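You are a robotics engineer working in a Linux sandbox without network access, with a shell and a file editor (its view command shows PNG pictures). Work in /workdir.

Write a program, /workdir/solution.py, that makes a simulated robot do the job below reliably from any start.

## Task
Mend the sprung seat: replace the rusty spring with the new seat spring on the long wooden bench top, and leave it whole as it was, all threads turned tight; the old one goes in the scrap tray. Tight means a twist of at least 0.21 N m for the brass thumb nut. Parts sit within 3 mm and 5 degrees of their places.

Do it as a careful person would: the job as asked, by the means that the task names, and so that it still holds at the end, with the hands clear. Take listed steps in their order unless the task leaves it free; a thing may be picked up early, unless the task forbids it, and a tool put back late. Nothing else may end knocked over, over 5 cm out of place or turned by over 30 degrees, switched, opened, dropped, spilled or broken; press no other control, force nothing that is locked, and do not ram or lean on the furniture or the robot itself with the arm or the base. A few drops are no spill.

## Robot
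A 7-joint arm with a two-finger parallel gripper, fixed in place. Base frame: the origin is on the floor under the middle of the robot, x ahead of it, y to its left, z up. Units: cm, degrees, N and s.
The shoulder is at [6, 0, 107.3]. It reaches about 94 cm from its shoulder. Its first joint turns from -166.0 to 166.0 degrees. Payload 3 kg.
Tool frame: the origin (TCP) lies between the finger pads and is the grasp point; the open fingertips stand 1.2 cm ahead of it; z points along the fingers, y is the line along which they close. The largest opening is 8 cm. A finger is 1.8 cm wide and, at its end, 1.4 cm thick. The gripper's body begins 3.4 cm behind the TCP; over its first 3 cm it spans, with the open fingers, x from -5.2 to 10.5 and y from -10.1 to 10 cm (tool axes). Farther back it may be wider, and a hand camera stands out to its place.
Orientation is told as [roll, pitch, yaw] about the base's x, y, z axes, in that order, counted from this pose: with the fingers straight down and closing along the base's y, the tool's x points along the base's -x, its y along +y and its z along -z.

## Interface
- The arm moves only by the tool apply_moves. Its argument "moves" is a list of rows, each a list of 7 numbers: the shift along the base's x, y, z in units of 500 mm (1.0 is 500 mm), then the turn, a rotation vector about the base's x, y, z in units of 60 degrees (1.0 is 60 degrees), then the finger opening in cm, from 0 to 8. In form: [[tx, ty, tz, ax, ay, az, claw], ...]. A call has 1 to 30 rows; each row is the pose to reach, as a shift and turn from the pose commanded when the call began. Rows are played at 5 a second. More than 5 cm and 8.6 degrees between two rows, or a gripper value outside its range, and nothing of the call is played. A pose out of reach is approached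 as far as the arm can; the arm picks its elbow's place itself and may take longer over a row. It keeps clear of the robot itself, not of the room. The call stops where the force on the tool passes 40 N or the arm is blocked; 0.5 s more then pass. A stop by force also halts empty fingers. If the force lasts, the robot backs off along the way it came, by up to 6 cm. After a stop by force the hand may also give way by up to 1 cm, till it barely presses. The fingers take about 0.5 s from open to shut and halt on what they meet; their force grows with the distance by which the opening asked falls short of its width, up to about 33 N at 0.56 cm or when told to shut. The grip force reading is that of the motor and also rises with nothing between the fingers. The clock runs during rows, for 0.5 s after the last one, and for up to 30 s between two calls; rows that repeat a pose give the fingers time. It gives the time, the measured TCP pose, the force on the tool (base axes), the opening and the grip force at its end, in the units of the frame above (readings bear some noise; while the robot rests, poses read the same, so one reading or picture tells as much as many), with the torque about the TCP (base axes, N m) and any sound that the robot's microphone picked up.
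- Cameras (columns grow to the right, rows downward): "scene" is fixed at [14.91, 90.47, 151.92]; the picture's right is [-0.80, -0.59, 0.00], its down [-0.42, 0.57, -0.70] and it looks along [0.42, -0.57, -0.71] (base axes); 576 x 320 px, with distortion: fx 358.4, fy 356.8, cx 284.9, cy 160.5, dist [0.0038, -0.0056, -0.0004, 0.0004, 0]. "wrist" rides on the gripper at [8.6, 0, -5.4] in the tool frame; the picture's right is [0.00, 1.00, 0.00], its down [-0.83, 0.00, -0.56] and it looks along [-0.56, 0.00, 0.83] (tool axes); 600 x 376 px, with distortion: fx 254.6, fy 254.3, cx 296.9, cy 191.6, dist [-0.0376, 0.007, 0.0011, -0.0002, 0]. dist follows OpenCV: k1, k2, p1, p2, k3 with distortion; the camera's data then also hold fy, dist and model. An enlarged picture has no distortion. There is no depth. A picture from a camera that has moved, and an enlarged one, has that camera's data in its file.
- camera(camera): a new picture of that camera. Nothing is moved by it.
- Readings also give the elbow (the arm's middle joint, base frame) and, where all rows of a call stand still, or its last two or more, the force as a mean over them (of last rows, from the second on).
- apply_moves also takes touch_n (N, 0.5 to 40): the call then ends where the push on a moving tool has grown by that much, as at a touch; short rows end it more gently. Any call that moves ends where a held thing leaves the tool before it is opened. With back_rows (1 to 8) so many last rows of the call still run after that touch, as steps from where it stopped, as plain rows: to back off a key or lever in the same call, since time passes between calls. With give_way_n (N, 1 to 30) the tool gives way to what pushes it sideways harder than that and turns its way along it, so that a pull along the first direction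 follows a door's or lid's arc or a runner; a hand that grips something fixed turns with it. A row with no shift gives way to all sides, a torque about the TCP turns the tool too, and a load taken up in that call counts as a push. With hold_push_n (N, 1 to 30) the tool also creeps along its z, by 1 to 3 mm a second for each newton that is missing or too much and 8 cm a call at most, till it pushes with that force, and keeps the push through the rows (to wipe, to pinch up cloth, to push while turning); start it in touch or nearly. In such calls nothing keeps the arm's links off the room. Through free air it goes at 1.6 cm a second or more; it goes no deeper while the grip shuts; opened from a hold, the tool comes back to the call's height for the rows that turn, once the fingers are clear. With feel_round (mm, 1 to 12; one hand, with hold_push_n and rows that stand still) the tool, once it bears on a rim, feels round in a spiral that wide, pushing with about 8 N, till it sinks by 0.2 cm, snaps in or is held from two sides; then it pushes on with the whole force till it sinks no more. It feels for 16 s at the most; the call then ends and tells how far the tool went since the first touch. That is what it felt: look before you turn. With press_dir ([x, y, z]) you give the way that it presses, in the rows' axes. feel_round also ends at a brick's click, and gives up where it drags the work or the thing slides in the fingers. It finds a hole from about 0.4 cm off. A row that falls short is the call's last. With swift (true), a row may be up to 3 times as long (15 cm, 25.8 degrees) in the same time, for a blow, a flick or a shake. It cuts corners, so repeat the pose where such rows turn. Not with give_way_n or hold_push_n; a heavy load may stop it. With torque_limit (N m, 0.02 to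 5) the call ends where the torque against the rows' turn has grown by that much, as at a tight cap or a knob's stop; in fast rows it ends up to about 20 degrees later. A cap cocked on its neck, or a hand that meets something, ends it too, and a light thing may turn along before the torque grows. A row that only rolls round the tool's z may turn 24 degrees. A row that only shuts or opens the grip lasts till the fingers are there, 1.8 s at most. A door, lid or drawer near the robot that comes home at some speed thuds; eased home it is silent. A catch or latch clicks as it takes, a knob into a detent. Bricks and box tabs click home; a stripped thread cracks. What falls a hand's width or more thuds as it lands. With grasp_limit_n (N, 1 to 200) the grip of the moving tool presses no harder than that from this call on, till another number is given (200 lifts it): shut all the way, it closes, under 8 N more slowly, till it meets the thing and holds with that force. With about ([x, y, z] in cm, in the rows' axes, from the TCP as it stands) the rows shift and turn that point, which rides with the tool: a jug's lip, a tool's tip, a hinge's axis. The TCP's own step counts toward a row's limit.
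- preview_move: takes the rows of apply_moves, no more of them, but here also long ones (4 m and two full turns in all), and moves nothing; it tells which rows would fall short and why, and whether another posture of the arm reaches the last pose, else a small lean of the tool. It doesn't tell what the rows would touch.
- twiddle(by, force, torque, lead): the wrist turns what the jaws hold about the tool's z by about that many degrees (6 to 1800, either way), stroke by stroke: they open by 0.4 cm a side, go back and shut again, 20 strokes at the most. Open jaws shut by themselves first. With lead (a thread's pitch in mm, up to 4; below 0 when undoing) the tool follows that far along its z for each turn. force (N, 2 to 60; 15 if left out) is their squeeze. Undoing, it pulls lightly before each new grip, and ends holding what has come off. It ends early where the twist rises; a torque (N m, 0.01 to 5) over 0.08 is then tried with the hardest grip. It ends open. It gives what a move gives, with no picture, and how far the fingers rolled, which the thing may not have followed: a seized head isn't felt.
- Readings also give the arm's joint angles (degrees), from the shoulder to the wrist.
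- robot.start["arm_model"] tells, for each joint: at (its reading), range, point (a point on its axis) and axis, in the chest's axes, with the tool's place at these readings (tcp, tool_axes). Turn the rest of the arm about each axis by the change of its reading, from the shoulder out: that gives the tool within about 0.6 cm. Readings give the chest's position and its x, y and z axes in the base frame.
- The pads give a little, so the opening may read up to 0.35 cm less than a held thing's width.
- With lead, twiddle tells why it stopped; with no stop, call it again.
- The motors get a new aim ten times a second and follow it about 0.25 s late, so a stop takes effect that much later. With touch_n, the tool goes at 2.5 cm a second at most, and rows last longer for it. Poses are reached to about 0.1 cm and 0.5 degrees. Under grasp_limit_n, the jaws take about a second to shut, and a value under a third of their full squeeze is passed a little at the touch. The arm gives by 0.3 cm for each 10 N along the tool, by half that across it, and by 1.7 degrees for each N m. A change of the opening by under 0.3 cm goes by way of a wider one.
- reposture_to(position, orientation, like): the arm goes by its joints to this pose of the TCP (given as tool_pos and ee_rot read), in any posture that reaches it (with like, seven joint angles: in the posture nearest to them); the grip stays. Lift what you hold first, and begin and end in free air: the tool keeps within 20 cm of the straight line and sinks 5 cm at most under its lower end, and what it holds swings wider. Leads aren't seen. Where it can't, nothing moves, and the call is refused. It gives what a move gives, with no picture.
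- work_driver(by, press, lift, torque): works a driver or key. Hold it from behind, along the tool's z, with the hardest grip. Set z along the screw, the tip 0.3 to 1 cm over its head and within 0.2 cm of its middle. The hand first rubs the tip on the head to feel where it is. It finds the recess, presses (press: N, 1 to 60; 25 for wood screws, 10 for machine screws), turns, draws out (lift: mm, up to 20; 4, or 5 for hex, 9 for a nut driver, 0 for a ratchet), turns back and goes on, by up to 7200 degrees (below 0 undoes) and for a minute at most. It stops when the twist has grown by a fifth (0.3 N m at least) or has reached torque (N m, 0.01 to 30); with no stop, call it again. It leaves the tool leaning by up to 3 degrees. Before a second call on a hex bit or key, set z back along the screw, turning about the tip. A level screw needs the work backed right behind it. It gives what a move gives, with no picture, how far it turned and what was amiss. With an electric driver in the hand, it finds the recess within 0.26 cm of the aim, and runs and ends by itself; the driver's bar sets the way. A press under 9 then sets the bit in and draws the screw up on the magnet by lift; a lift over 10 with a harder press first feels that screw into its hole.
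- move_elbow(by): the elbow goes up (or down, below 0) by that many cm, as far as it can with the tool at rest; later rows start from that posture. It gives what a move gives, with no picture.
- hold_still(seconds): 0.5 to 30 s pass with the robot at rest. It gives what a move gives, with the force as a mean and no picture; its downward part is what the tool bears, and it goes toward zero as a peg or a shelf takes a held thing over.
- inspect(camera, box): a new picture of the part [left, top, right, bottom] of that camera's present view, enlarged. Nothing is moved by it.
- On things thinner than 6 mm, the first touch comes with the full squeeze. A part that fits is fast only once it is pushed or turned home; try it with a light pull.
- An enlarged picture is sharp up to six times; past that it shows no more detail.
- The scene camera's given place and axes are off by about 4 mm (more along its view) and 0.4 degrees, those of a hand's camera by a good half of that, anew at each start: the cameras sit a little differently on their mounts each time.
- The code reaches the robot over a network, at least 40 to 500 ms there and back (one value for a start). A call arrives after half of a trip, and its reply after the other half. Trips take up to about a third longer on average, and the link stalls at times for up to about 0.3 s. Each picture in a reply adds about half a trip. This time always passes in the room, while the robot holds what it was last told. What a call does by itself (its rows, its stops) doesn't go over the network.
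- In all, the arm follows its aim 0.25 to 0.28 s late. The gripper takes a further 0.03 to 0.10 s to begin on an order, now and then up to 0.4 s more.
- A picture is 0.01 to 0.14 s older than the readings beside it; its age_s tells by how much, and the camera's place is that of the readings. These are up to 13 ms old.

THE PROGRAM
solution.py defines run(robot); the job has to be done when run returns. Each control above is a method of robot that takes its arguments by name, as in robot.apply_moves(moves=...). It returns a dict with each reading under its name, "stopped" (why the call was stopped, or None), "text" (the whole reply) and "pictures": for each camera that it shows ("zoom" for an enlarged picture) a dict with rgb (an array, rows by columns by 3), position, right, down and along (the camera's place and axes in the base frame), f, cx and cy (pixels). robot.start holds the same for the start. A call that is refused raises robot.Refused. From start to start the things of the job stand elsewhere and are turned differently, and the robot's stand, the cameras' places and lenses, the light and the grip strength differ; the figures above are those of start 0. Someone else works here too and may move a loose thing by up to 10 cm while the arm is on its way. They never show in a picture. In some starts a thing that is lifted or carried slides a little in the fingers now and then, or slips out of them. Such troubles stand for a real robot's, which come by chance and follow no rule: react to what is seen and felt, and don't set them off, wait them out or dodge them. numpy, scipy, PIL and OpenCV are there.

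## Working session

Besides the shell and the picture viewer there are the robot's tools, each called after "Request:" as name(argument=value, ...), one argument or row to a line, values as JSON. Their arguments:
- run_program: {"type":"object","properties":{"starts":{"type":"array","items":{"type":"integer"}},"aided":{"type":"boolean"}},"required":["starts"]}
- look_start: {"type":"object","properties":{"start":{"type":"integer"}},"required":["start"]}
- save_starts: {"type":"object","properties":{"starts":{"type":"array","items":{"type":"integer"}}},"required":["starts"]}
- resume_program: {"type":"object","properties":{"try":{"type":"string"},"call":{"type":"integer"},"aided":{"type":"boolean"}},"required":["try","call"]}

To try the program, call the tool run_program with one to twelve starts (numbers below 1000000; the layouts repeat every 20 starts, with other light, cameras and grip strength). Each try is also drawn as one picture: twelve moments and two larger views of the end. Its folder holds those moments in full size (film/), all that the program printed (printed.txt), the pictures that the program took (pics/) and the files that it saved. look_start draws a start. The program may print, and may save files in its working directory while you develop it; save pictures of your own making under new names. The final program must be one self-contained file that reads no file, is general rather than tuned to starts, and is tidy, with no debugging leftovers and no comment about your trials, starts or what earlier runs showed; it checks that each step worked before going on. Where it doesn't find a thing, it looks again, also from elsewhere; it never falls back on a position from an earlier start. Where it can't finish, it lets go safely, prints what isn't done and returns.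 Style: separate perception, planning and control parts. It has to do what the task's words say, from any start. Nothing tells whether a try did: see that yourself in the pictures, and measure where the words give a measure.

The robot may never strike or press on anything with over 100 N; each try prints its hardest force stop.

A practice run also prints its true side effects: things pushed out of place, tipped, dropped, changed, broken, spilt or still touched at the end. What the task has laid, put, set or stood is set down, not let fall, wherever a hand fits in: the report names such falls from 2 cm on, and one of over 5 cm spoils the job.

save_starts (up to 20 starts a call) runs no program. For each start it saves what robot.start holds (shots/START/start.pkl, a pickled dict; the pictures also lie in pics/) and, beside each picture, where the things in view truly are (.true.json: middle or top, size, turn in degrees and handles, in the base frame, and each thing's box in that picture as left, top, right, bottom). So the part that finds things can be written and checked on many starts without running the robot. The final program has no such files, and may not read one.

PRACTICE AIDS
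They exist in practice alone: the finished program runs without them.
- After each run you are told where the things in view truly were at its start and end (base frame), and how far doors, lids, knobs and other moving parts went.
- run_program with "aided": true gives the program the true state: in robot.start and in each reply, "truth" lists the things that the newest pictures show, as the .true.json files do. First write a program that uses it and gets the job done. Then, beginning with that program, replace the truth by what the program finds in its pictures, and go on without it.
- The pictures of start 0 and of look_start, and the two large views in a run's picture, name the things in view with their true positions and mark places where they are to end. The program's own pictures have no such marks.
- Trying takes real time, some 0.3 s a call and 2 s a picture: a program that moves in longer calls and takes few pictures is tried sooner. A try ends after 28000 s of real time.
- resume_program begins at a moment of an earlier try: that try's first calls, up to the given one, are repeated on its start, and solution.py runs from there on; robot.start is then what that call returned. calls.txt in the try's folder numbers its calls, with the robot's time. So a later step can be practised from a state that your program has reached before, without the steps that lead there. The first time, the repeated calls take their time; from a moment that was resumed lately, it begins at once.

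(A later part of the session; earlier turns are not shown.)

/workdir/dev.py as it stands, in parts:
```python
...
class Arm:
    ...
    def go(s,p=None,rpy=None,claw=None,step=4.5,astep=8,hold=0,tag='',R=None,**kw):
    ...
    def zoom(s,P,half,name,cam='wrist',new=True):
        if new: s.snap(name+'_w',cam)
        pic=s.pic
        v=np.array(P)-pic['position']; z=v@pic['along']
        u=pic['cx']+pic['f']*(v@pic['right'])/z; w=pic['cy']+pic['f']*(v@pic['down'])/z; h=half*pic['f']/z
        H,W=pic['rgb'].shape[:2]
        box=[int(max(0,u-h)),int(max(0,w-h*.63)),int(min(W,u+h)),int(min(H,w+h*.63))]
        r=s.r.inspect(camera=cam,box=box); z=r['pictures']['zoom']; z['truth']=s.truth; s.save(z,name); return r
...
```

View /workdir/tmp/a.png

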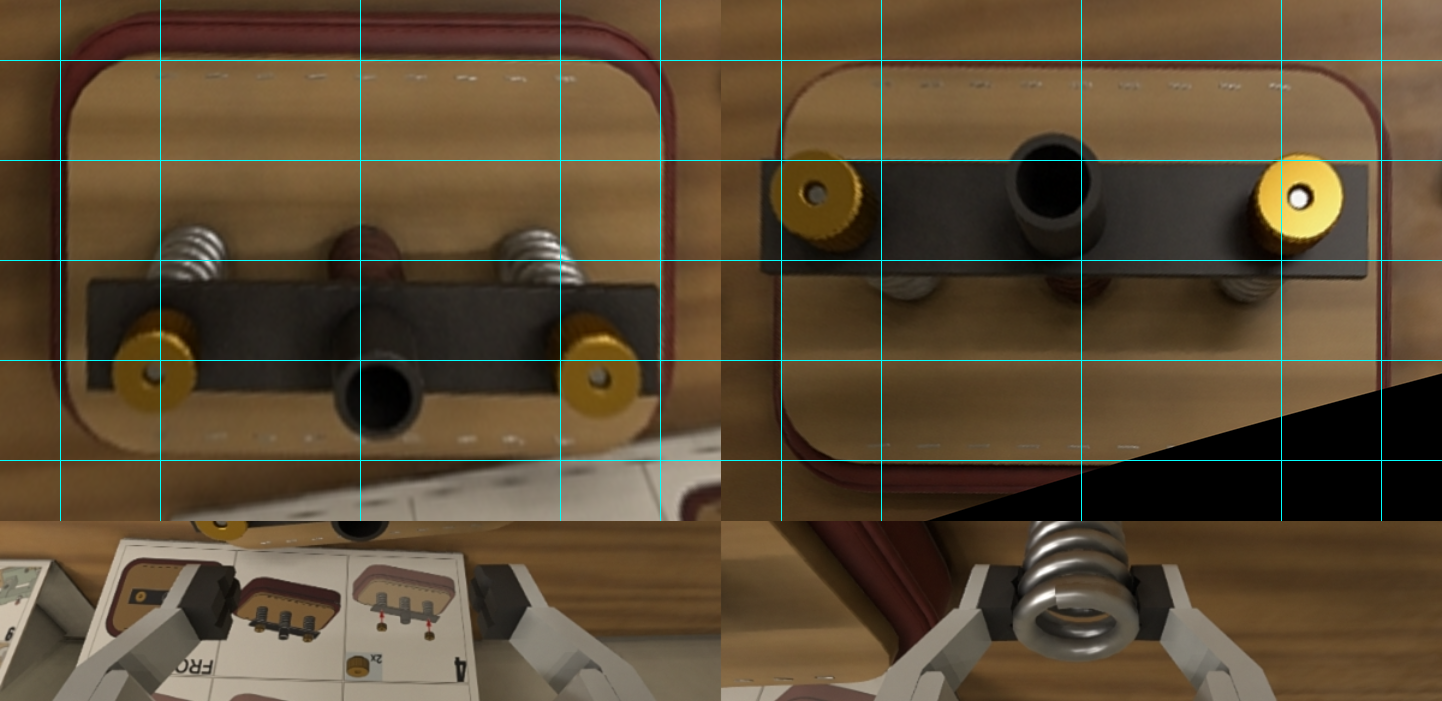

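```bash
cd /workdir; mkdir -p src; cat > src/a_geometry.py <<'EOF'
"""Mend the sprung seat: nuts off, bar off, spring exchanged, bar on, nuts tight.

Lengths are in cm, angles in degrees, forces in N and twists in N m, all in the base frame.
"""
from dataclasses import dataclass
from typing import Callable

import cv2
import numpy as np
from scipy import ndimage
from scipy.optimize import least_squares
from scipy.spatial.transform import Rotation

# ======================================================================================
# Geometry
# ======================================================================================

X, Y, Z = np.eye(3)


class Failure(Exception):
    """A step could not be done."""


def unit(v):
    return v / np.maximum(np.linalg.norm(v, axis=-1, keepdims=True), 1e-9)


def turn(rotvec):
    return Rotation.from_rotvec(rotvec, degrees=True).as_matrix()


def rotvec(matrix):
    return Rotation.from_matrix(matrix).as_rotvec(degrees=True)


def angle(a, b):
    return float(np.degrees(np.arccos(np.clip(unit(a) @ unit(b), -1, 1))))


def swing(a, b):
    """The shortest turn that takes direction a to direction b."""
    axis = np.cross(a, b)
    if np.linalg.norm(axis) < 1e-6:
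        axis = np.cross(a, X if abs(a[0]) < 0.9 else Y)
    return turn(unit(axis) * angle(a, b))


def heading(v):
    return float(np.degrees(np.arctan2(v[1], v[0])))


def wrap(degrees, about=0.0, period=360.0):
    return (degrees - about + period / 2) % period - period / 2 + about


def flat(v):
    return np.array([v[0], v[1], 0.0])


def at_height(p, z):
    return np.array([p[0], p[1], z])


def spacing(a, b):
    """Horizontal distance."""
    return float(np.hypot(a[0] - b[0], a[1] - b[1]))


class Pose:
    """A place and an orientation. Calling it takes points from its frame to the outer one."""

    def __init__(self, p=(0, 0, 0), R=np.eye(3)):
        self.p, self.R = np.array(p, float), np.array(R, float)

    def __call__(self, points):
        return np.asarray(points, float) @ self.R.T + self.p

    def __matmul__(self, inner):
        return Pose(self(inner.p), self.R @ inner.R)

    def inverse(self):
        return Pose(-self.p @ self.R, self.R.T)

    def shifted(self, shift):
        return Pose(self.p + shift, self.R)

    def nudged(self, step, axes=np.eye(3)):
        """Shifted by step[:3] and turned about its origin by step[3:], both along the given axes."""
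        return Pose(self.p + axes @ step[:3], turn(axes @ step[3:]) @ self.R)

    @property
    def axis(self):
        return self.R[:, 2]

    @property
    def tilt(self):
        return angle(self.axis, Z)

    @property
    def yaw(self):
        return heading(self.R[:, 0])


EOF
cat > src/b_parts.py <<'EOF'
# ======================================================================================
# The parts: sizes, and the edges that each shows to an eye given in the part's own frame.
# A part's origin is the middle of its foot; z is its axis; x runs along the bar.
# ======================================================================================

STUD_X = 8.5            # studs, from the middle of the seat
STUD_TOP = 7.15         # heights over the seat's board
BAR_LEVEL = 5.0
NUT_LEVEL = 5.5
BOSS_TOP = 1.2
BOARD_LEVEL = 5.6       # the board's top over the bench
THREAD_PITCH = 0.125
THREAD_LENGTH = 0.75    # a nut that is put on its stud stops this far over the bar
TRAY_FLOOR = 0.4
TRAY_RIM = 2.5

DIM = dict(nf=1.5, nh=0.44, nr=1.58, nz=0.4, bl=11.8, bw=2.2, sb=1.2, so=1.6, sz=3.2, pl=15.0, pw=10.0, pr=4.5, pt=0.8, bh=0.46,
           ro=1.82, ri=1.17)


def circle(radius, z, count=32):
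    """Points and outward normals of a circle round the z axis."""
    a = np.linspace(0, 2 * np.pi, count, endpoint=False)
    normals = np.stack([np.cos(a), np.sin(a), 0 * a], 1)
    return normals * radius + Z * z, normals


def rounded_box(half_x, half_y, radius, z, step=0.7):
    """Points and outward normals of a rectangle with round corners."""
    a, b = half_x - radius, half_y - radius
    sides = [((half_x, y), (1, 0)) for y in np.arange(step / 2, b, step)]
    sides += [((x, half_y), (0, 1)) for x in np.arange(step / 2, a, step)]
    sides += [((a + radius * np.cos(t), b + radius * np.sin(t)), (np.cos(t), np.sin(t)))
              for t in np.linspace(0, np.pi / 2, int(1.5 * radius / step) + 2)[1:-1]]
    quarter = np.array(sides, float)
    whole = np.concatenate([quarter * s for s in ((1, 1), (-1, 1), (-1, -1), (1, -1))])
    points, normals = np.pad(whole, ((0, 0), (0, 0), (0, 1))).transpose(1, 0, 2)
    return points + Z * z, normals


def rim(outline, eye=None, near=True):
    """An outline as an edge (points, tangents): whole, or its side near to or far from the eye."""
    points, normals = outline
    keep = slice(None)
    if eye is not None:
        facing = np.sum(unit(eye - points) * normals, 1)
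        keep = facing > 0.05 if near else facing < -0.02
    return points[keep], np.cross(Z, normals[keep])


def flanks(radius, heights, eye):
    """The two lines along which a cylinder's side meets the background."""
    toward, away = unit(flat(eye)), max(np.linalg.norm(flat(eye)), 1.05 * radius)
    along, across = radius ** 2 / away, radius * np.sqrt(1 - (radius / away) ** 2)
    points = np.array([toward * along + np.cross(Z, toward) * across * s + Z * z
                       for s in (-1, 1) for z in heights])
    return points, np.tile(Z, (len(points), 1))


def joined(*edges):
    return tuple(np.concatenate(column) for column in zip(*edges))


def placed(edges, offset, eye):
    points, tangents = edges(eye - offset)
    return points + offset, tangents


def nut_edges(eye):
    return joined(rim(circle(DIM['nf'], 1.8, 40)), rim(circle(DIM['nh'], 1.8, 20)),
                  rim(circle(DIM['nr'], DIM['nz'], 40), eye))


def spring_edges(eye):
    return joined(rim(circle(DIM['ro'], 4.68), eye, near=False), rim(circle(DIM['ri'], 4.68)),
                  rim(circle(DIM['ro'], 0.32), eye), flanks(DIM['ro'], np.linspace(0.5, 4.5, 12), eye))


def bar_edges(eye):
    plate = [rim(rounded_box(DIM['bl'], DIM['bw'], 0.05, 0.5, 0.5), eye, near=False),
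             rim(rounded_box(DIM['bl'], DIM['bw'], 0.05, 0.0, 0.5), eye)]
    socket = [rim(circle(DIM['sb'], DIM['sz'])), rim(circle(DIM['so'], DIM['sz'] - 0.1), eye, near=False)]
    return joined(*plate, *socket)


def loose_bar_edges(eye):
    holes = [placed(lambda _: rim(circle(DIM['bh'], 0.5, 16)), X * x, eye) for x in (-STUD_X, STUD_X)]
    return joined(bar_edges(eye), *holes)


def board_edges(eye):
    """The seat's origin is the middle of its board's top."""
    return joined(rim(rounded_box(DIM['pl'], DIM['pw'], DIM['pr'], 0.0), eye, near=False),
                  rim(rounded_box(DIM['pl'], DIM['pw'], DIM['pr'], -DIM['pt']), eye))


def whole_seat_edges(eye):
    nuts = [placed(nut_edges, np.array([x, 0, NUT_LEVEL]), eye) for x in (-STUD_X, STUD_X)]
    return joined(board_edges(eye), placed(bar_edges, Z * BAR_LEVEL, eye), *nuts)


EOF
cat > src/c_view.py <<'EOF'
# ======================================================================================
# Perception
# ======================================================================================

class View:
    """One picture with its camera model."""

    def __init__(self, picture, mount_error=np.zeros(6), hand=None):
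        self.picture = picture
        self.rgb = cv2.GaussianBlur(picture["rgb"].astype(np.float32), (0, 0), 0.7)
        axes = np.stack([picture[k] for k in ("right", "down", "along")], 1)
        self.told = Pose(picture["position"], Rotation.from_matrix(axes).as_matrix())
        self.correct(mount_error)
        self.clear = np.ones(self.rgb.shape[:2], np.uint8)
        for piece in hand or ():
            hull = cv2.convexHull(self.project(piece).astype(np.int32))
            cv2.fillConvexPoly(self.clear, hull, 0)

    def correct(self, mount_error):
        self.camera = self.told @ Pose().nudged(mount_error)

    def project(self, points):
        """Pixel coordinates of points; those far outside the view land far outside the picture."""
        v = (np.asarray(points, float) - self.camera.p) @ self.camera.R
        depth = np.maximum(v[..., 2], 1e-3)
        x, y = np.clip(v[..., 0] / depth, -2, 2), np.clip(v[..., 1] / depth, -2, 2)
        k1, k2, p1, p2, k3 = self.picture.get("dist", np.zeros(5))
        r2 = np.minimum(x * x + y * y, 2.5)
        gain = 1 + r2 * (k1 + r2 * (k2 + r2 * k3))
        u = x * gain + 2 * p1 * x * y + p2 * (r2 + 2 * x * x)
        w = y * gain + p1 * (r2 + 2 * y * y) + 2 * p2 * x * y
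        f = self.picture["f"]
        return np.stack([self.picture["cx"] + f * u, self.picture["cy"] + self.picture.get("fy", f) * w], -1)

    def sample(self, image, pixels):
        """Values of a picture-sized image at pixel coordinates, zero outside."""
        grid = pixels.reshape(-1, 2).astype(np.float32)
        rows = np.pad(grid, ((0, -len(grid) % 1000 or 1000 * (len(grid) == 0)), (0, 0))).reshape(-1, 1000, 2)
        values = cv2.remap(image, rows, None, cv2.INTER_LINEAR)
        return values.reshape(-1, *image.shape[2:])[:len(grid)].reshape(*pixels.shape[:-1], *image.shape[2:])

    def sees(self, pixels):
        """Whether pixels lie in the picture and beside the fingers."""
        return self.sample(self.clear.astype(np.float32), pixels) > 0.99

    def trace(self, edges, pose, span):
        """Looks across each of a model's edges, up to span pixels, for an edge in the picture.

        Gives the model's points that are in view, their normals in the picture, the pixels
        found and a weight from 0 to 1 for each.
        """
        points, tangents = edges(pose.inverse()(self.camera.p))
        pixels = self.project(pose(points))
        along = unit(self.project(pose(points + 0.02 * tangents)) - pixels)
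        normals = along[:, ::-1] * (1, -1)
        steps = np.arange(-span - 1.5, span + 1.51, 0.5)
        lines = pixels[:, None] + steps[None, :, None] * normals[:, None]
        seen = self.sees(lines[:, [0, len(steps) // 2, -1]]).all(1)
        points, normals, along, pixels, lines = (a[seen] for a in (points, normals, along, pixels, lines))
        profile = sum(self.sample(self.rgb, lines + s * along[:, None]) for s in (-1, 0, 1)) / 3
        slope = np.linalg.norm(profile[:, 4:] - profile[:, :-4], axis=2)
        contrast = slope / (profile[:, 2:-2].mean(2) + 25)
        inner = slope[:, 1:-1]
        peaks = (inner >= slope[:, :-2]) & (inner > slope[:, 2:])
        merit = peaks * np.tanh(contrast[:, 1:-1] / 0.35) * np.exp(-0.5 * (steps[3:-3] / span) ** 2)
        best, row = merit.argmax(1), np.arange(len(points))
        before, at, after = (slope[row, best + k] for k in range(3))
        offset = steps[3:-3][best] + 0.25 * (before - after) / np.minimum(before - 2 * at + after, -1e-6)
        weight = peaks[row, best] * np.clip((contrast[row, best + 1] - 0.05) / 0.2, 0, 1)
        return points, normals, pixels + np.clip(offset, -span, span)[:, None] * normals, weight

    def misses(self, traced, pose):
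        """How far, in weighted pixels, each traced edge lies from the model at a pose."""
        points, normals, found, weight = traced
        return np.sum((self.project(pose(points)) - found) * normals, 1) * weight

    def support(self, edges, pose, within=1.2):
        """The share of a model's edges in view that the picture bears out, and their number."""
        points, normals, found, weight = self.trace(edges, pose, 2 * within)
        off = np.abs(np.sum((self.project(pose(points)) - found) * normals, 1))
        return float(np.sum((off < within) * weight) / max(len(points), 1)), len(points)


def robust(misses, scale):
    """Residuals whose squares level off for outliers."""
    return misses / np.sqrt(1 + (misses / scale) ** 2) / 0.5


def fit_pose(views, edges, pose, freedom, axes=np.eye(3), spans=(6, 4, 2.5, 1.5)):
    """Moves a model onto the edges in the pictures. freedom: how far each of six ways may go."""
    freedom, step = np.array(freedom, float), np.zeros(6)
    for span in spans:
        traced = [view.trace(edges, pose.nudged(step * freedom, axes), span) for view in views]

        def residuals(s):
            moved = pose.nudged(s * freedom, axes)
            return np.concatenate([s] + [robust(v.misses(t, moved), span / 2.5) for v, t in zip(views, traced)])
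        step = least_squares(residuals, step, max_nfev=8).x
    return pose.nudged(step * freedom, axes)


def fit_mount(views, edges, pose, spans=(7, 5, 3, 2, 1.5, 1.5)):
    """Finds how the hand camera truly sits on its mount, with the pose of a level model."""
    freedom = np.array([0.25] * 3 + [0.3] * 3 + [2, 2, 2, 0, 0, 5])
    step = np.zeros(12)

    def apply(s):
        for view in views:
            view.correct((s * freedom)[:6])
        return pose.nudged((s * freedom)[6:])
    for span in spans:
        moved = apply(step)
        traced = [view.trace(edges, moved, span) for view in views]

        def residuals(s):
            moved = apply(s)
            return np.concatenate([s] + [robust(v.misses(t, moved), span / 2.5) for v, t in zip(views, traced)])
        step = least_squares(residuals, step, max_nfev=8).x
    return (step * freedom)[:6], apply(step)


def finger_pieces(tool, opening):
    """Corner points of the convex pieces of the fingers that stand in the hand camera's view."""
    sections = ((1.25, 0.95, 0.0, 1.5), (-1.3, 1.0, 0.0, 1.6), (-4.5, 1.9, 1.6, 5.2))
    rings = [np.array([(x, opening / 2 + y, z) for x in (-half, half) for y in (inner, outer)])
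             for z, half, inner, outer in sections]
    return [tool(np.concatenate(pair) * (1, side, 1)) for side in (-1, 1) for pair in zip(rings, rings[1:])]


EOF
cat > lab.py <<'EOF'
import pickle,glob,sys,time
def build(files): return ''.join(open(f).read() for f in files)
exec(build(sorted(glob.glob('/workdir/src/[a-c]_*.py'))))
R0=np.diag([-1.,1.,-1.])
def load(f): return pickle.load(open(f,'rb'))
def toolpose(r): return Pose(r['tool_pos'],Rotation.from_euler('xyz',r['ee_rot'],degrees=True).as_matrix()@R0)
def view(f,err=np.zeros(6)):
    p=load(f+'.pkl'); r=p['reading']; return View(p,err,finger_pieces(toolpose(r),r['opening']))
def tpose(t,dz=None):
    z=t['foot_top_z'][0] if dz is None else t['foot_top_z'][0]+dz
    return Pose([*t['centre'][:2],z],turn(Z*t['yaw']))
def things(v,name): return [t for t in v.picture['truth'] if t['name']==name]
def draw(v,edges,pose,S=3,crop=True,pad=15):
    im=cv2.resize(v.picture['rgb'],None,fx=S,fy=S,interpolation=cv2.INTER_CUBIC)
    pts,n,found,w=v.trace(edges,pose,2); uv=v.project(pose(pts))
    for a,b,k in zip(uv,found,w):
        cv2.circle(im,tuple(int(q) for q in np.round((a+.5)*S-.5)),1,(0,255,255) if k>.5 and np.linalg.norm(a-b)<1.2 else (255,0,255),-1)
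    cs,_=cv2.findContours(cv2.resize(1-v.clear,None,fx=S,fy=S,interpolation=0),cv2.RETR_LIST,cv2.CHAIN_APPROX_NONE); cv2.drawContours(im,cs,-1,(255,0,0),1)
    if crop and len(uv):
        lo=np.maximum((uv.min(0)-pad)*S,0).astype(int); hi=((uv.max(0)+pad)*S).astype(int); im=im[lo[1]:hi[1],lo[0]:hi[0]]
    return im
def sheet(ims,cols,f='tmp/a.png',size=None):
    if size: ims=[cv2.resize(i,None,fx=min(size[0]/i.shape[1],size[1]/i.shape[0]),fy=min(size[0]/i.shape[1],size[1]/i.shape[0]),interpolation=cv2.INTER_AREA) for i in ims]
    w=max(i.shape[1] for i in ims); h=max(i.shape[0] for i in ims); M=np.zeros((h*((len(ims)+cols-1)//cols),w*cols,3),np.uint8)
    for k,i in enumerate(ims): M[k//cols*h:k//cols*h+i.shape[0],k%cols*w:k%cols*w+i.shape[1]]=i
    cv2.imwrite(f,M[:,:,::-1])
np.set_printoptions(precision=3,suppress=True,linewidth=170)
EOF
cat > t5.py <<'EOF'
from lab import *
import lab
data=[]
for s in (0,2,4,5,8,11,17,19):
    vs=[view(f'runs/015_start{s}/{n}') for n in 'sv1 c0 c1 c2 c3 c4 c6 n0 n1'.split()]
    T=tpose(things(vs[0],'sprung seat')[0],5.6); t0=time.time()
    err,pose=fit_mount(vs,whole_seat_edges,T)
    print(s,err,pose.p-T.p,round(pose.yaw-T.yaw,2),np.array([v.support(whole_seat_edges,pose)[0] for v in vs]).round(2),round(time.time()-t0,1))
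    data.append((vs,pose,err))
vs,pose,err=data[3]
sheet([draw(vs[k],whole_seat_edges,pose,2,False) for k in(1,7)],1)
pickle.dump({s:(d[2],d[1].p,d[1].R) for s,d in zip((0,2,4,5,8,11,17,19),data)},open('tmp/cal.pkl','wb'))
EOF
python3 t5.py
```

```text
0 [ 0.05  -0.097 -0.207 -0.086 -0.229  0.026] [-0.001  0.048 -0.079] 0.18 [0.8  0.78 0.61 0.77 0.85 0.85 0.76 0.69 0.62] 0.8
2 [-0.097 -0.282 -0.251 -0.079  0.008  0.048] [ 0.005 -0.124 -0.158] 0.31 [0.78 0.74 0.72 0.79 0.8  0.85 0.72 0.74 0.61] 0.6
4 [-0.196 -0.071  0.11  -0.029 -0.012  0.135] [-0.055 -0.029 -0.158] -0.09 [0.77 0.77 0.69 0.84 0.84 0.81 0.71 0.72 0.66] 0.6
5 [-0.125  0.104 -0.267  0.073  0.23  -0.263] [0.096 0.063 0.002] -0.12 [0.77 0.8  0.71 0.8  0.82 0.84 0.74 0.76 0.73] 0.8
8 [-0.061 -0.014  0.243 -0.241 -0.093  0.024] [-0.068  0.08  -0.083] -0.57 [0.72 0.75 0.63 0.8  0.8  0.78 0.69 0.72 0.64] 0.6
11 [-0.082  0.167 -0.136  0.179  0.164  0.032] [-0.05   0.037 -0.022] -0.34 [0.75 0.69 0.61 0.79 0.77 0.85 0.71 0.7  0.63] 0.6
17 [ 0.022 -0.168  0.139 -0.065  0.281 -0.161] [ 0.134  0.083 -0.097] 0.27 [0.76 0.75 0.69 0.82 0.81 0.81 0.7  0.74 0.68] 0.6
19 [ 0.012 -0.001 -0.094 -0.277  0.297  0.104] [ 0.111 -0.013 -0.056] 0.44 [0.8  0.76 0.61 0.82 0.75 0.85 0.75 0.71 0.66] 0.6
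```

View /workdir/tmp/a.png

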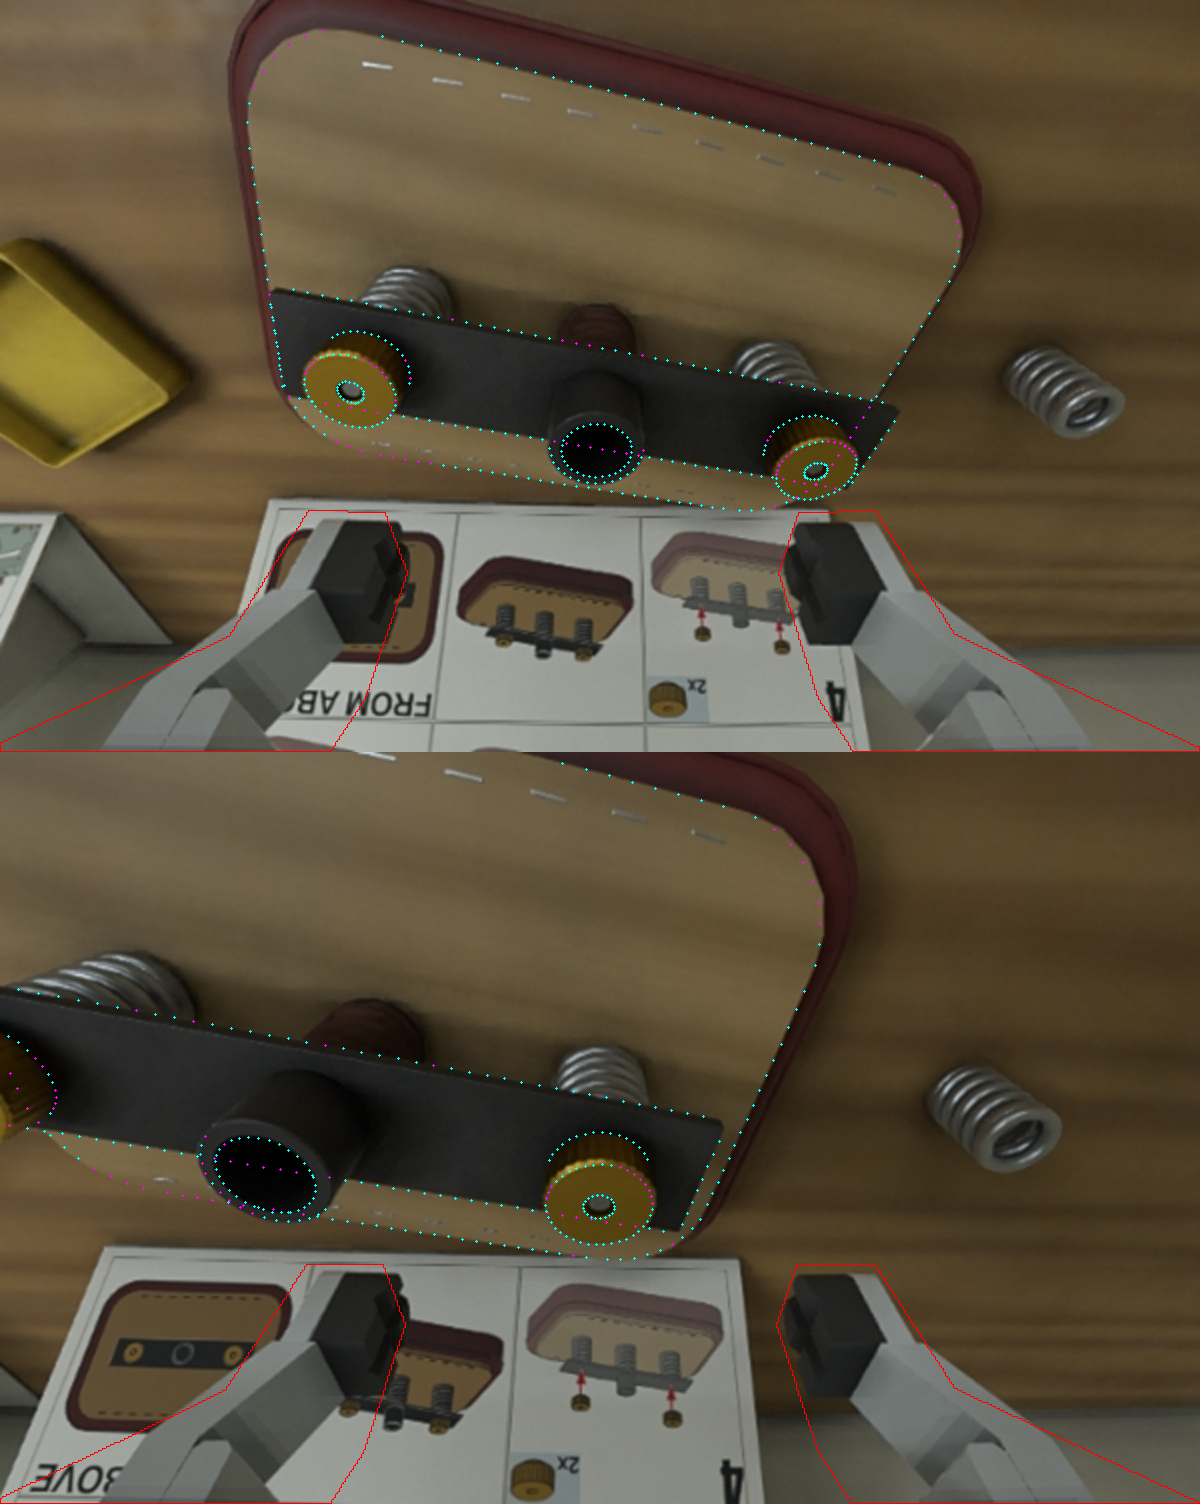

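```bash
cd /workdir; ls; ls src runs | head -80; wc -l src/*.py lab.py dev.py solution.py
```

```text
dev.py
geo.py
lab.py
mont.py
pics
runs
shots
show.sh
solution.py
src
start0
t1.py
t2.py
t3.py
t4.py
t5.py
tmp
runs:
003_start1
004_start1
005_start1
006_start1
007_start1
008_start1
009_start13
009_start15
009_start3
009_start6
009_start7
009_start9
010_start1
011_start1
012_start3
013_start3
014_start13
014_start3
014_start6
015_start0
015_start11
015_start17
015_start19
015_start2
015_start4
015_start5
015_start8

src:
a_geometry.py
b_parts.py
c_view.py
  104 src/a_geometry.py
  101 src/b_parts.py
  129 src/c_view.py
   27 lab.py
   59 dev.py
   85 solution.py
  505 total
```

```bash
cd /workdir; cat src/a_geometry.py src/b_parts.py src/c_view.py
```

```text
"""Mend the sprung seat: nuts off, bar off, spring exchanged, bar on, nuts tight.

Lengths are in cm, angles in degrees, forces in N and twists in N m, all in the base frame.
"""
from dataclasses import dataclass
from typing import Callable

import cv2
import numpy as np
from scipy import ndimage
from scipy.optimize import least_squares
from scipy.spatial.transform import Rotation

# ======================================================================================
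# Geometry
# ======================================================================================

X, Y, Z = np.eye(3)


class Failure(Exception):
    """A step could not be done."""


def unit(v):
    return v / np.maximum(np.linalg.norm(v, axis=-1, keepdims=True), 1e-9)


def turn(rotvec):
    return Rotation.from_rotvec(rotvec, degrees=True).as_matrix()


def rotvec(matrix):
    return Rotation.from_matrix(matrix).as_rotvec(degrees=True)


def angle(a, b):
    return float(np.degrees(np.arccos(np.clip(unit(a) @ unit(b), -1, 1))))


def swing(a, b):
    """The shortest turn that takes direction a to direction b."""
    axis = np.cross(a, b)
    if np.linalg.norm(axis) < 1e-6:
        axis = np.cross(a, X if abs(a[0]) < 0.9 else Y)
    return turn(unit(axis) * angle(a, b))


def heading(v):
    return float(np.degrees(np.arctan2(v[1], v[0])))


def wrap(degrees, about=0.0, period=360.0):
    return (degrees - about + period / 2) % period - period / 2 + about


def flat(v):
    return np.array([v[0], v[1], 0.0])


def at_height(p, z):
    return np.array([p[0], p[1], z])


def spacing(a, b):
    """Horizontal distance."""
    return float(np.hypot(a[0] - b[0], a[1] - b[1]))


class Pose:
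    """A place and an orientation. Calling it takes points from its frame to the outer one."""

    def __init__(self, p=(0, 0, 0), R=np.eye(3)):
        self.p, self.R = np.array(p, float), np.array(R, float)

    def __call__(self, points):
        return np.asarray(points, float) @ self.R.T + self.p

    def __matmul__(self, inner):
        return Pose(self(inner.p), self.R @ inner.R)

    def inverse(self):
        return Pose(-self.p @ self.R, self.R.T)

    def shifted(self, shift):
        return Pose(self.p + shift, self.R)

    def nudged(self, step, axes=np.eye(3)):
        """Shifted by step[:3] and turned about its origin by step[3:], both along the given axes."""
        return Pose(self.p + axes @ step[:3], turn(axes @ step[3:]) @ self.R)

    @property
    def axis(self):
        return self.R[:, 2]

    @property
    def tilt(self):
        return angle(self.axis, Z)

    @property
    def yaw(self):
        return heading(self.R[:, 0])


# ======================================================================================
# The parts: sizes, and the edges that each shows to an eye given in the part's own frame.
# A part's origin is the middle of its foot; z is its axis; x runs along the bar.
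# ======================================================================================

STUD_X = 8.5            # studs, from the middle of the seat
STUD_TOP = 7.15         # heights over the seat's board
BAR_LEVEL = 5.0
NUT_LEVEL = 5.5
BOSS_TOP = 1.2
BOARD_LEVEL = 5.6       # the board's top over the bench
THREAD_PITCH = 0.125
THREAD_LENGTH = 0.75    # a nut that is put on its stud stops this far over the bar
TRAY_FLOOR = 0.4
TRAY_RIM = 2.5

DIM = dict(nf=1.5, nh=0.44, nr=1.58, nz=0.4, bl=11.8, bw=2.2, sb=1.2, so=1.6, sz=3.2, pl=15.0, pw=10.0, pr=4.5, pt=0.8, bh=0.46,
           ro=1.82, ri=1.17)


def circle(radius, z, count=32):
    """Points and outward normals of a circle round the z axis."""
    a = np.linspace(0, 2 * np.pi, count, endpoint=False)
    normals = np.stack([np.cos(a), np.sin(a), 0 * a], 1)
    return normals * radius + Z * z, normals


def rounded_box(half_x, half_y, radius, z, step=0.7):
    """Points and outward normals of a rectangle with round corners."""
    a, b = half_x - radius, half_y - radius
    sides = [((half_x, y), (1, 0)) for y in np.arange(step / 2, b, step)]
    sides += [((x, half_y), (0, 1)) for x in np.arange(step / 2, a, step)]
    sides += [((a + radius * np.cos(t), b + radius * np.sin(t)), (np.cos(t), np.sin(t)))
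              for t in np.linspace(0, np.pi / 2, int(1.5 * radius / step) + 2)[1:-1]]
    quarter = np.array(sides, float)
    whole = np.concatenate([quarter * s for s in ((1, 1), (-1, 1), (-1, -1), (1, -1))])
    points, normals = np.pad(whole, ((0, 0), (0, 0), (0, 1))).transpose(1, 0, 2)
    return points + Z * z, normals


def rim(outline, eye=None, near=True):
    """An outline as an edge (points, tangents): whole, or its side near to or far from the eye."""
    points, normals = outline
    keep = slice(None)
    if eye is not None:
        facing = np.sum(unit(eye - points) * normals, 1)
        keep = facing > 0.05 if near else facing < -0.02
    return points[keep], np.cross(Z, normals[keep])


def flanks(radius, heights, eye):
    """The two lines along which a cylinder's side meets the background."""
    toward, away = unit(flat(eye)), max(np.linalg.norm(flat(eye)), 1.05 * radius)
    along, across = radius ** 2 / away, radius * np.sqrt(1 - (radius / away) ** 2)
    points = np.array([toward * along + np.cross(Z, toward) * across * s + Z * z
                       for s in (-1, 1) for z in heights])
    return points, np.tile(Z, (len(points), 1))


def joined(*edges):
    return tuple(np.concatenate(column) for column in zip(*edges))


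def placed(edges, offset, eye):
    points, tangents = edges(eye - offset)
    return points + offset, tangents


def nut_edges(eye):
    return joined(rim(circle(DIM['nf'], 1.8, 40)), rim(circle(DIM['nh'], 1.8, 20)),
                  rim(circle(DIM['nr'], DIM['nz'], 40), eye))


def spring_edges(eye):
    return joined(rim(circle(DIM['ro'], 4.68), eye, near=False), rim(circle(DIM['ri'], 4.68)),
                  rim(circle(DIM['ro'], 0.32), eye), flanks(DIM['ro'], np.linspace(0.5, 4.5, 12), eye))


def bar_edges(eye):
    plate = [rim(rounded_box(DIM['bl'], DIM['bw'], 0.05, 0.5, 0.5), eye, near=False),
             rim(rounded_box(DIM['bl'], DIM['bw'], 0.05, 0.0, 0.5), eye)]
    socket = [rim(circle(DIM['sb'], DIM['sz'])), rim(circle(DIM['so'], DIM['sz'] - 0.1), eye, near=False)]
    return joined(*plate, *socket)


def loose_bar_edges(eye):
    holes = [placed(lambda _: rim(circle(DIM['bh'], 0.5, 16)), X * x, eye) for x in (-STUD_X, STUD_X)]
    return joined(bar_edges(eye), *holes)


def board_edges(eye):
    """The seat's origin is the middle of its board's top."""
    return joined(rim(rounded_box(DIM['pl'], DIM['pw'], DIM['pr'], 0.0), eye, near=False),
                  rim(rounded_box(DIM['pl'], DIM['pw'], DIM['pr'], -DIM['pt']), eye))


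def whole_seat_edges(eye):
    nuts = [placed(nut_edges, np.array([x, 0, NUT_LEVEL]), eye) for x in (-STUD_X, STUD_X)]
    return joined(board_edges(eye), placed(bar_edges, Z * BAR_LEVEL, eye), *nuts)


# ======================================================================================
# Perception
# ======================================================================================

class View:
    """One picture with its camera model."""

    def __init__(self, picture, mount_error=np.zeros(6), hand=None):
        self.picture = picture
        self.rgb = cv2.GaussianBlur(picture["rgb"].astype(np.float32), (0, 0), 0.7)
        axes = np.stack([picture[k] for k in ("right", "down", "along")], 1)
        self.told = Pose(picture["position"], Rotation.from_matrix(axes).as_matrix())
        self.correct(mount_error)
        self.clear = np.ones(self.rgb.shape[:2], np.uint8)
        for piece in hand or ():
            hull = cv2.convexHull(self.project(piece).astype(np.int32))
            cv2.fillConvexPoly(self.clear, hull, 0)

    def correct(self, mount_error):
        self.camera = self.told @ Pose().nudged(mount_error)

    def project(self, points):
        """Pixel coordinates of points; those far outside the view land far outside the picture."""
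        v = (np.asarray(points, float) - self.camera.p) @ self.camera.R
        depth = np.maximum(v[..., 2], 1e-3)
        x, y = np.clip(v[..., 0] / depth, -2, 2), np.clip(v[..., 1] / depth, -2, 2)
        k1, k2, p1, p2, k3 = self.picture.get("dist", np.zeros(5))
        r2 = np.minimum(x * x + y * y, 2.5)
        gain = 1 + r2 * (k1 + r2 * (k2 + r2 * k3))
        u = x * gain + 2 * p1 * x * y + p2 * (r2 + 2 * x * x)
        w = y * gain + p1 * (r2 + 2 * y * y) + 2 * p2 * x * y
        f = self.picture["f"]
        return np.stack([self.picture["cx"] + f * u, self.picture["cy"] + self.picture.get("fy", f) * w], -1)

    def sample(self, image, pixels):
        """Values of a picture-sized image at pixel coordinates, zero outside."""
        grid = pixels.reshape(-1, 2).astype(np.float32)
        rows = np.pad(grid, ((0, -len(grid) % 1000 or 1000 * (len(grid) == 0)), (0, 0))).reshape(-1, 1000, 2)
        values = cv2.remap(image, rows, None, cv2.INTER_LINEAR)
        return values.reshape(-1, *image.shape[2:])[:len(grid)].reshape(*pixels.shape[:-1], *image.shape[2:])

    def sees(self, pixels):
        """Whether pixels lie in the picture and beside the fingers."""
        return self.sample(self.clear.astype(np.float32), pixels) > 0.99

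    def trace(self, edges, pose, span):
        """Looks across each of a model's edges, up to span pixels, for an edge in the picture.

        Gives the model's points that are in view, their normals in the picture, the pixels
        found and a weight from 0 to 1 for each.
        """
        points, tangents = edges(pose.inverse()(self.camera.p))
        pixels = self.project(pose(points))
        along = unit(self.project(pose(points + 0.02 * tangents)) - pixels)
        normals = along[:, ::-1] * (1, -1)
        steps = np.arange(-span - 1.5, span + 1.51, 0.5)
        lines = pixels[:, None] + steps[None, :, None] * normals[:, None]
        seen = self.sees(lines[:, [0, len(steps) // 2, -1]]).all(1)
        points, normals, along, pixels, lines = (a[seen] for a in (points, normals, along, pixels, lines))
        profile = sum(self.sample(self.rgb, lines + s * along[:, None]) for s in (-1, 0, 1)) / 3
        slope = np.linalg.norm(profile[:, 4:] - profile[:, :-4], axis=2)
        contrast = slope / (profile[:, 2:-2].mean(2) + 25)
        inner = slope[:, 1:-1]
        peaks = (inner >= slope[:, :-2]) & (inner > slope[:, 2:])
        merit = peaks * np.tanh(contrast[:, 1:-1] / 0.35) * np.exp(-0.5 * (steps[3:-3] / span) ** 2)
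        best, row = merit.argmax(1), np.arange(len(points))
        before, at, after = (slope[row, best + k] for k in range(3))
        offset = steps[3:-3][best] + 0.25 * (before - after) / np.minimum(before - 2 * at + after, -1e-6)
        weight = peaks[row, best] * np.clip((contrast[row, best + 1] - 0.05) / 0.2, 0, 1)
        return points, normals, pixels + np.clip(offset, -span, span)[:, None] * normals, weight

    def misses(self, traced, pose):
        """How far, in weighted pixels, each traced edge lies from the model at a pose."""
        points, normals, found, weight = traced
        return np.sum((self.project(pose(points)) - found) * normals, 1) * weight

    def support(self, edges, pose, within=1.2):
        """The share of a model's edges in view that the picture bears out, and their number."""
        points, normals, found, weight = self.trace(edges, pose, 2 * within)
        off = np.abs(np.sum((self.project(pose(points)) - found) * normals, 1))
        return float(np.sum((off < within) * weight) / max(len(points), 1)), len(points)


def robust(misses, scale):
    """Residuals whose squares level off for outliers."""
    return misses / np.sqrt(1 + (misses / scale) ** 2) / 0.5


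def fit_pose(views, edges, pose, freedom, axes=np.eye(3), spans=(6, 4, 2.5, 1.5)):
    """Moves a model onto the edges in the pictures. freedom: how far each of six ways may go."""
    freedom, step = np.array(freedom, float), np.zeros(6)
    for span in spans:
        traced = [view.trace(edges, pose.nudged(step * freedom, axes), span) for view in views]

        def residuals(s):
            moved = pose.nudged(s * freedom, axes)
            return np.concatenate([s] + [robust(v.misses(t, moved), span / 2.5) for v, t in zip(views, traced)])
        step = least_squares(residuals, step, max_nfev=8).x
    return pose.nudged(step * freedom, axes)


def fit_mount(views, edges, pose, spans=(7, 5, 3, 2, 1.5, 1.5)):
    """Finds how the hand camera truly sits on its mount, with the pose of a level model."""
    freedom = np.array([0.25] * 3 + [0.3] * 3 + [2, 2, 2, 0, 0, 5])
    step = np.zeros(12)

    def apply(s):
        for view in views:
            view.correct((s * freedom)[:6])
        return pose.nudged((s * freedom)[6:])
    for span in spans:
        moved = apply(step)
        traced = [view.trace(edges, moved, span) for view in views]

        def residuals(s):
            moved = apply(s)
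            return np.concatenate([s] + [robust(v.misses(t, moved), span / 2.5) for v, t in zip(views, traced)])
        step = least_squares(residuals, step, max_nfev=8).x
    return (step * freedom)[:6], apply(step)


def finger_pieces(tool, opening):
    """Corner points of the convex pieces of the fingers that stand in the hand camera's view."""
    sections = ((1.25, 0.95, 0.0, 1.5), (-1.3, 1.0, 0.0, 1.6), (-4.5, 1.9, 1.6, 5.2))
    rings = [np.array([(x, opening / 2 + y, z) for x in (-half, half) for y in (inner, outer)])
             for z, half, inner, outer in sections]
    return [tool(np.concatenate(pair) * (1, side, 1)) for side in (-1, 1) for pair in zip(rings, rings[1:])]
```

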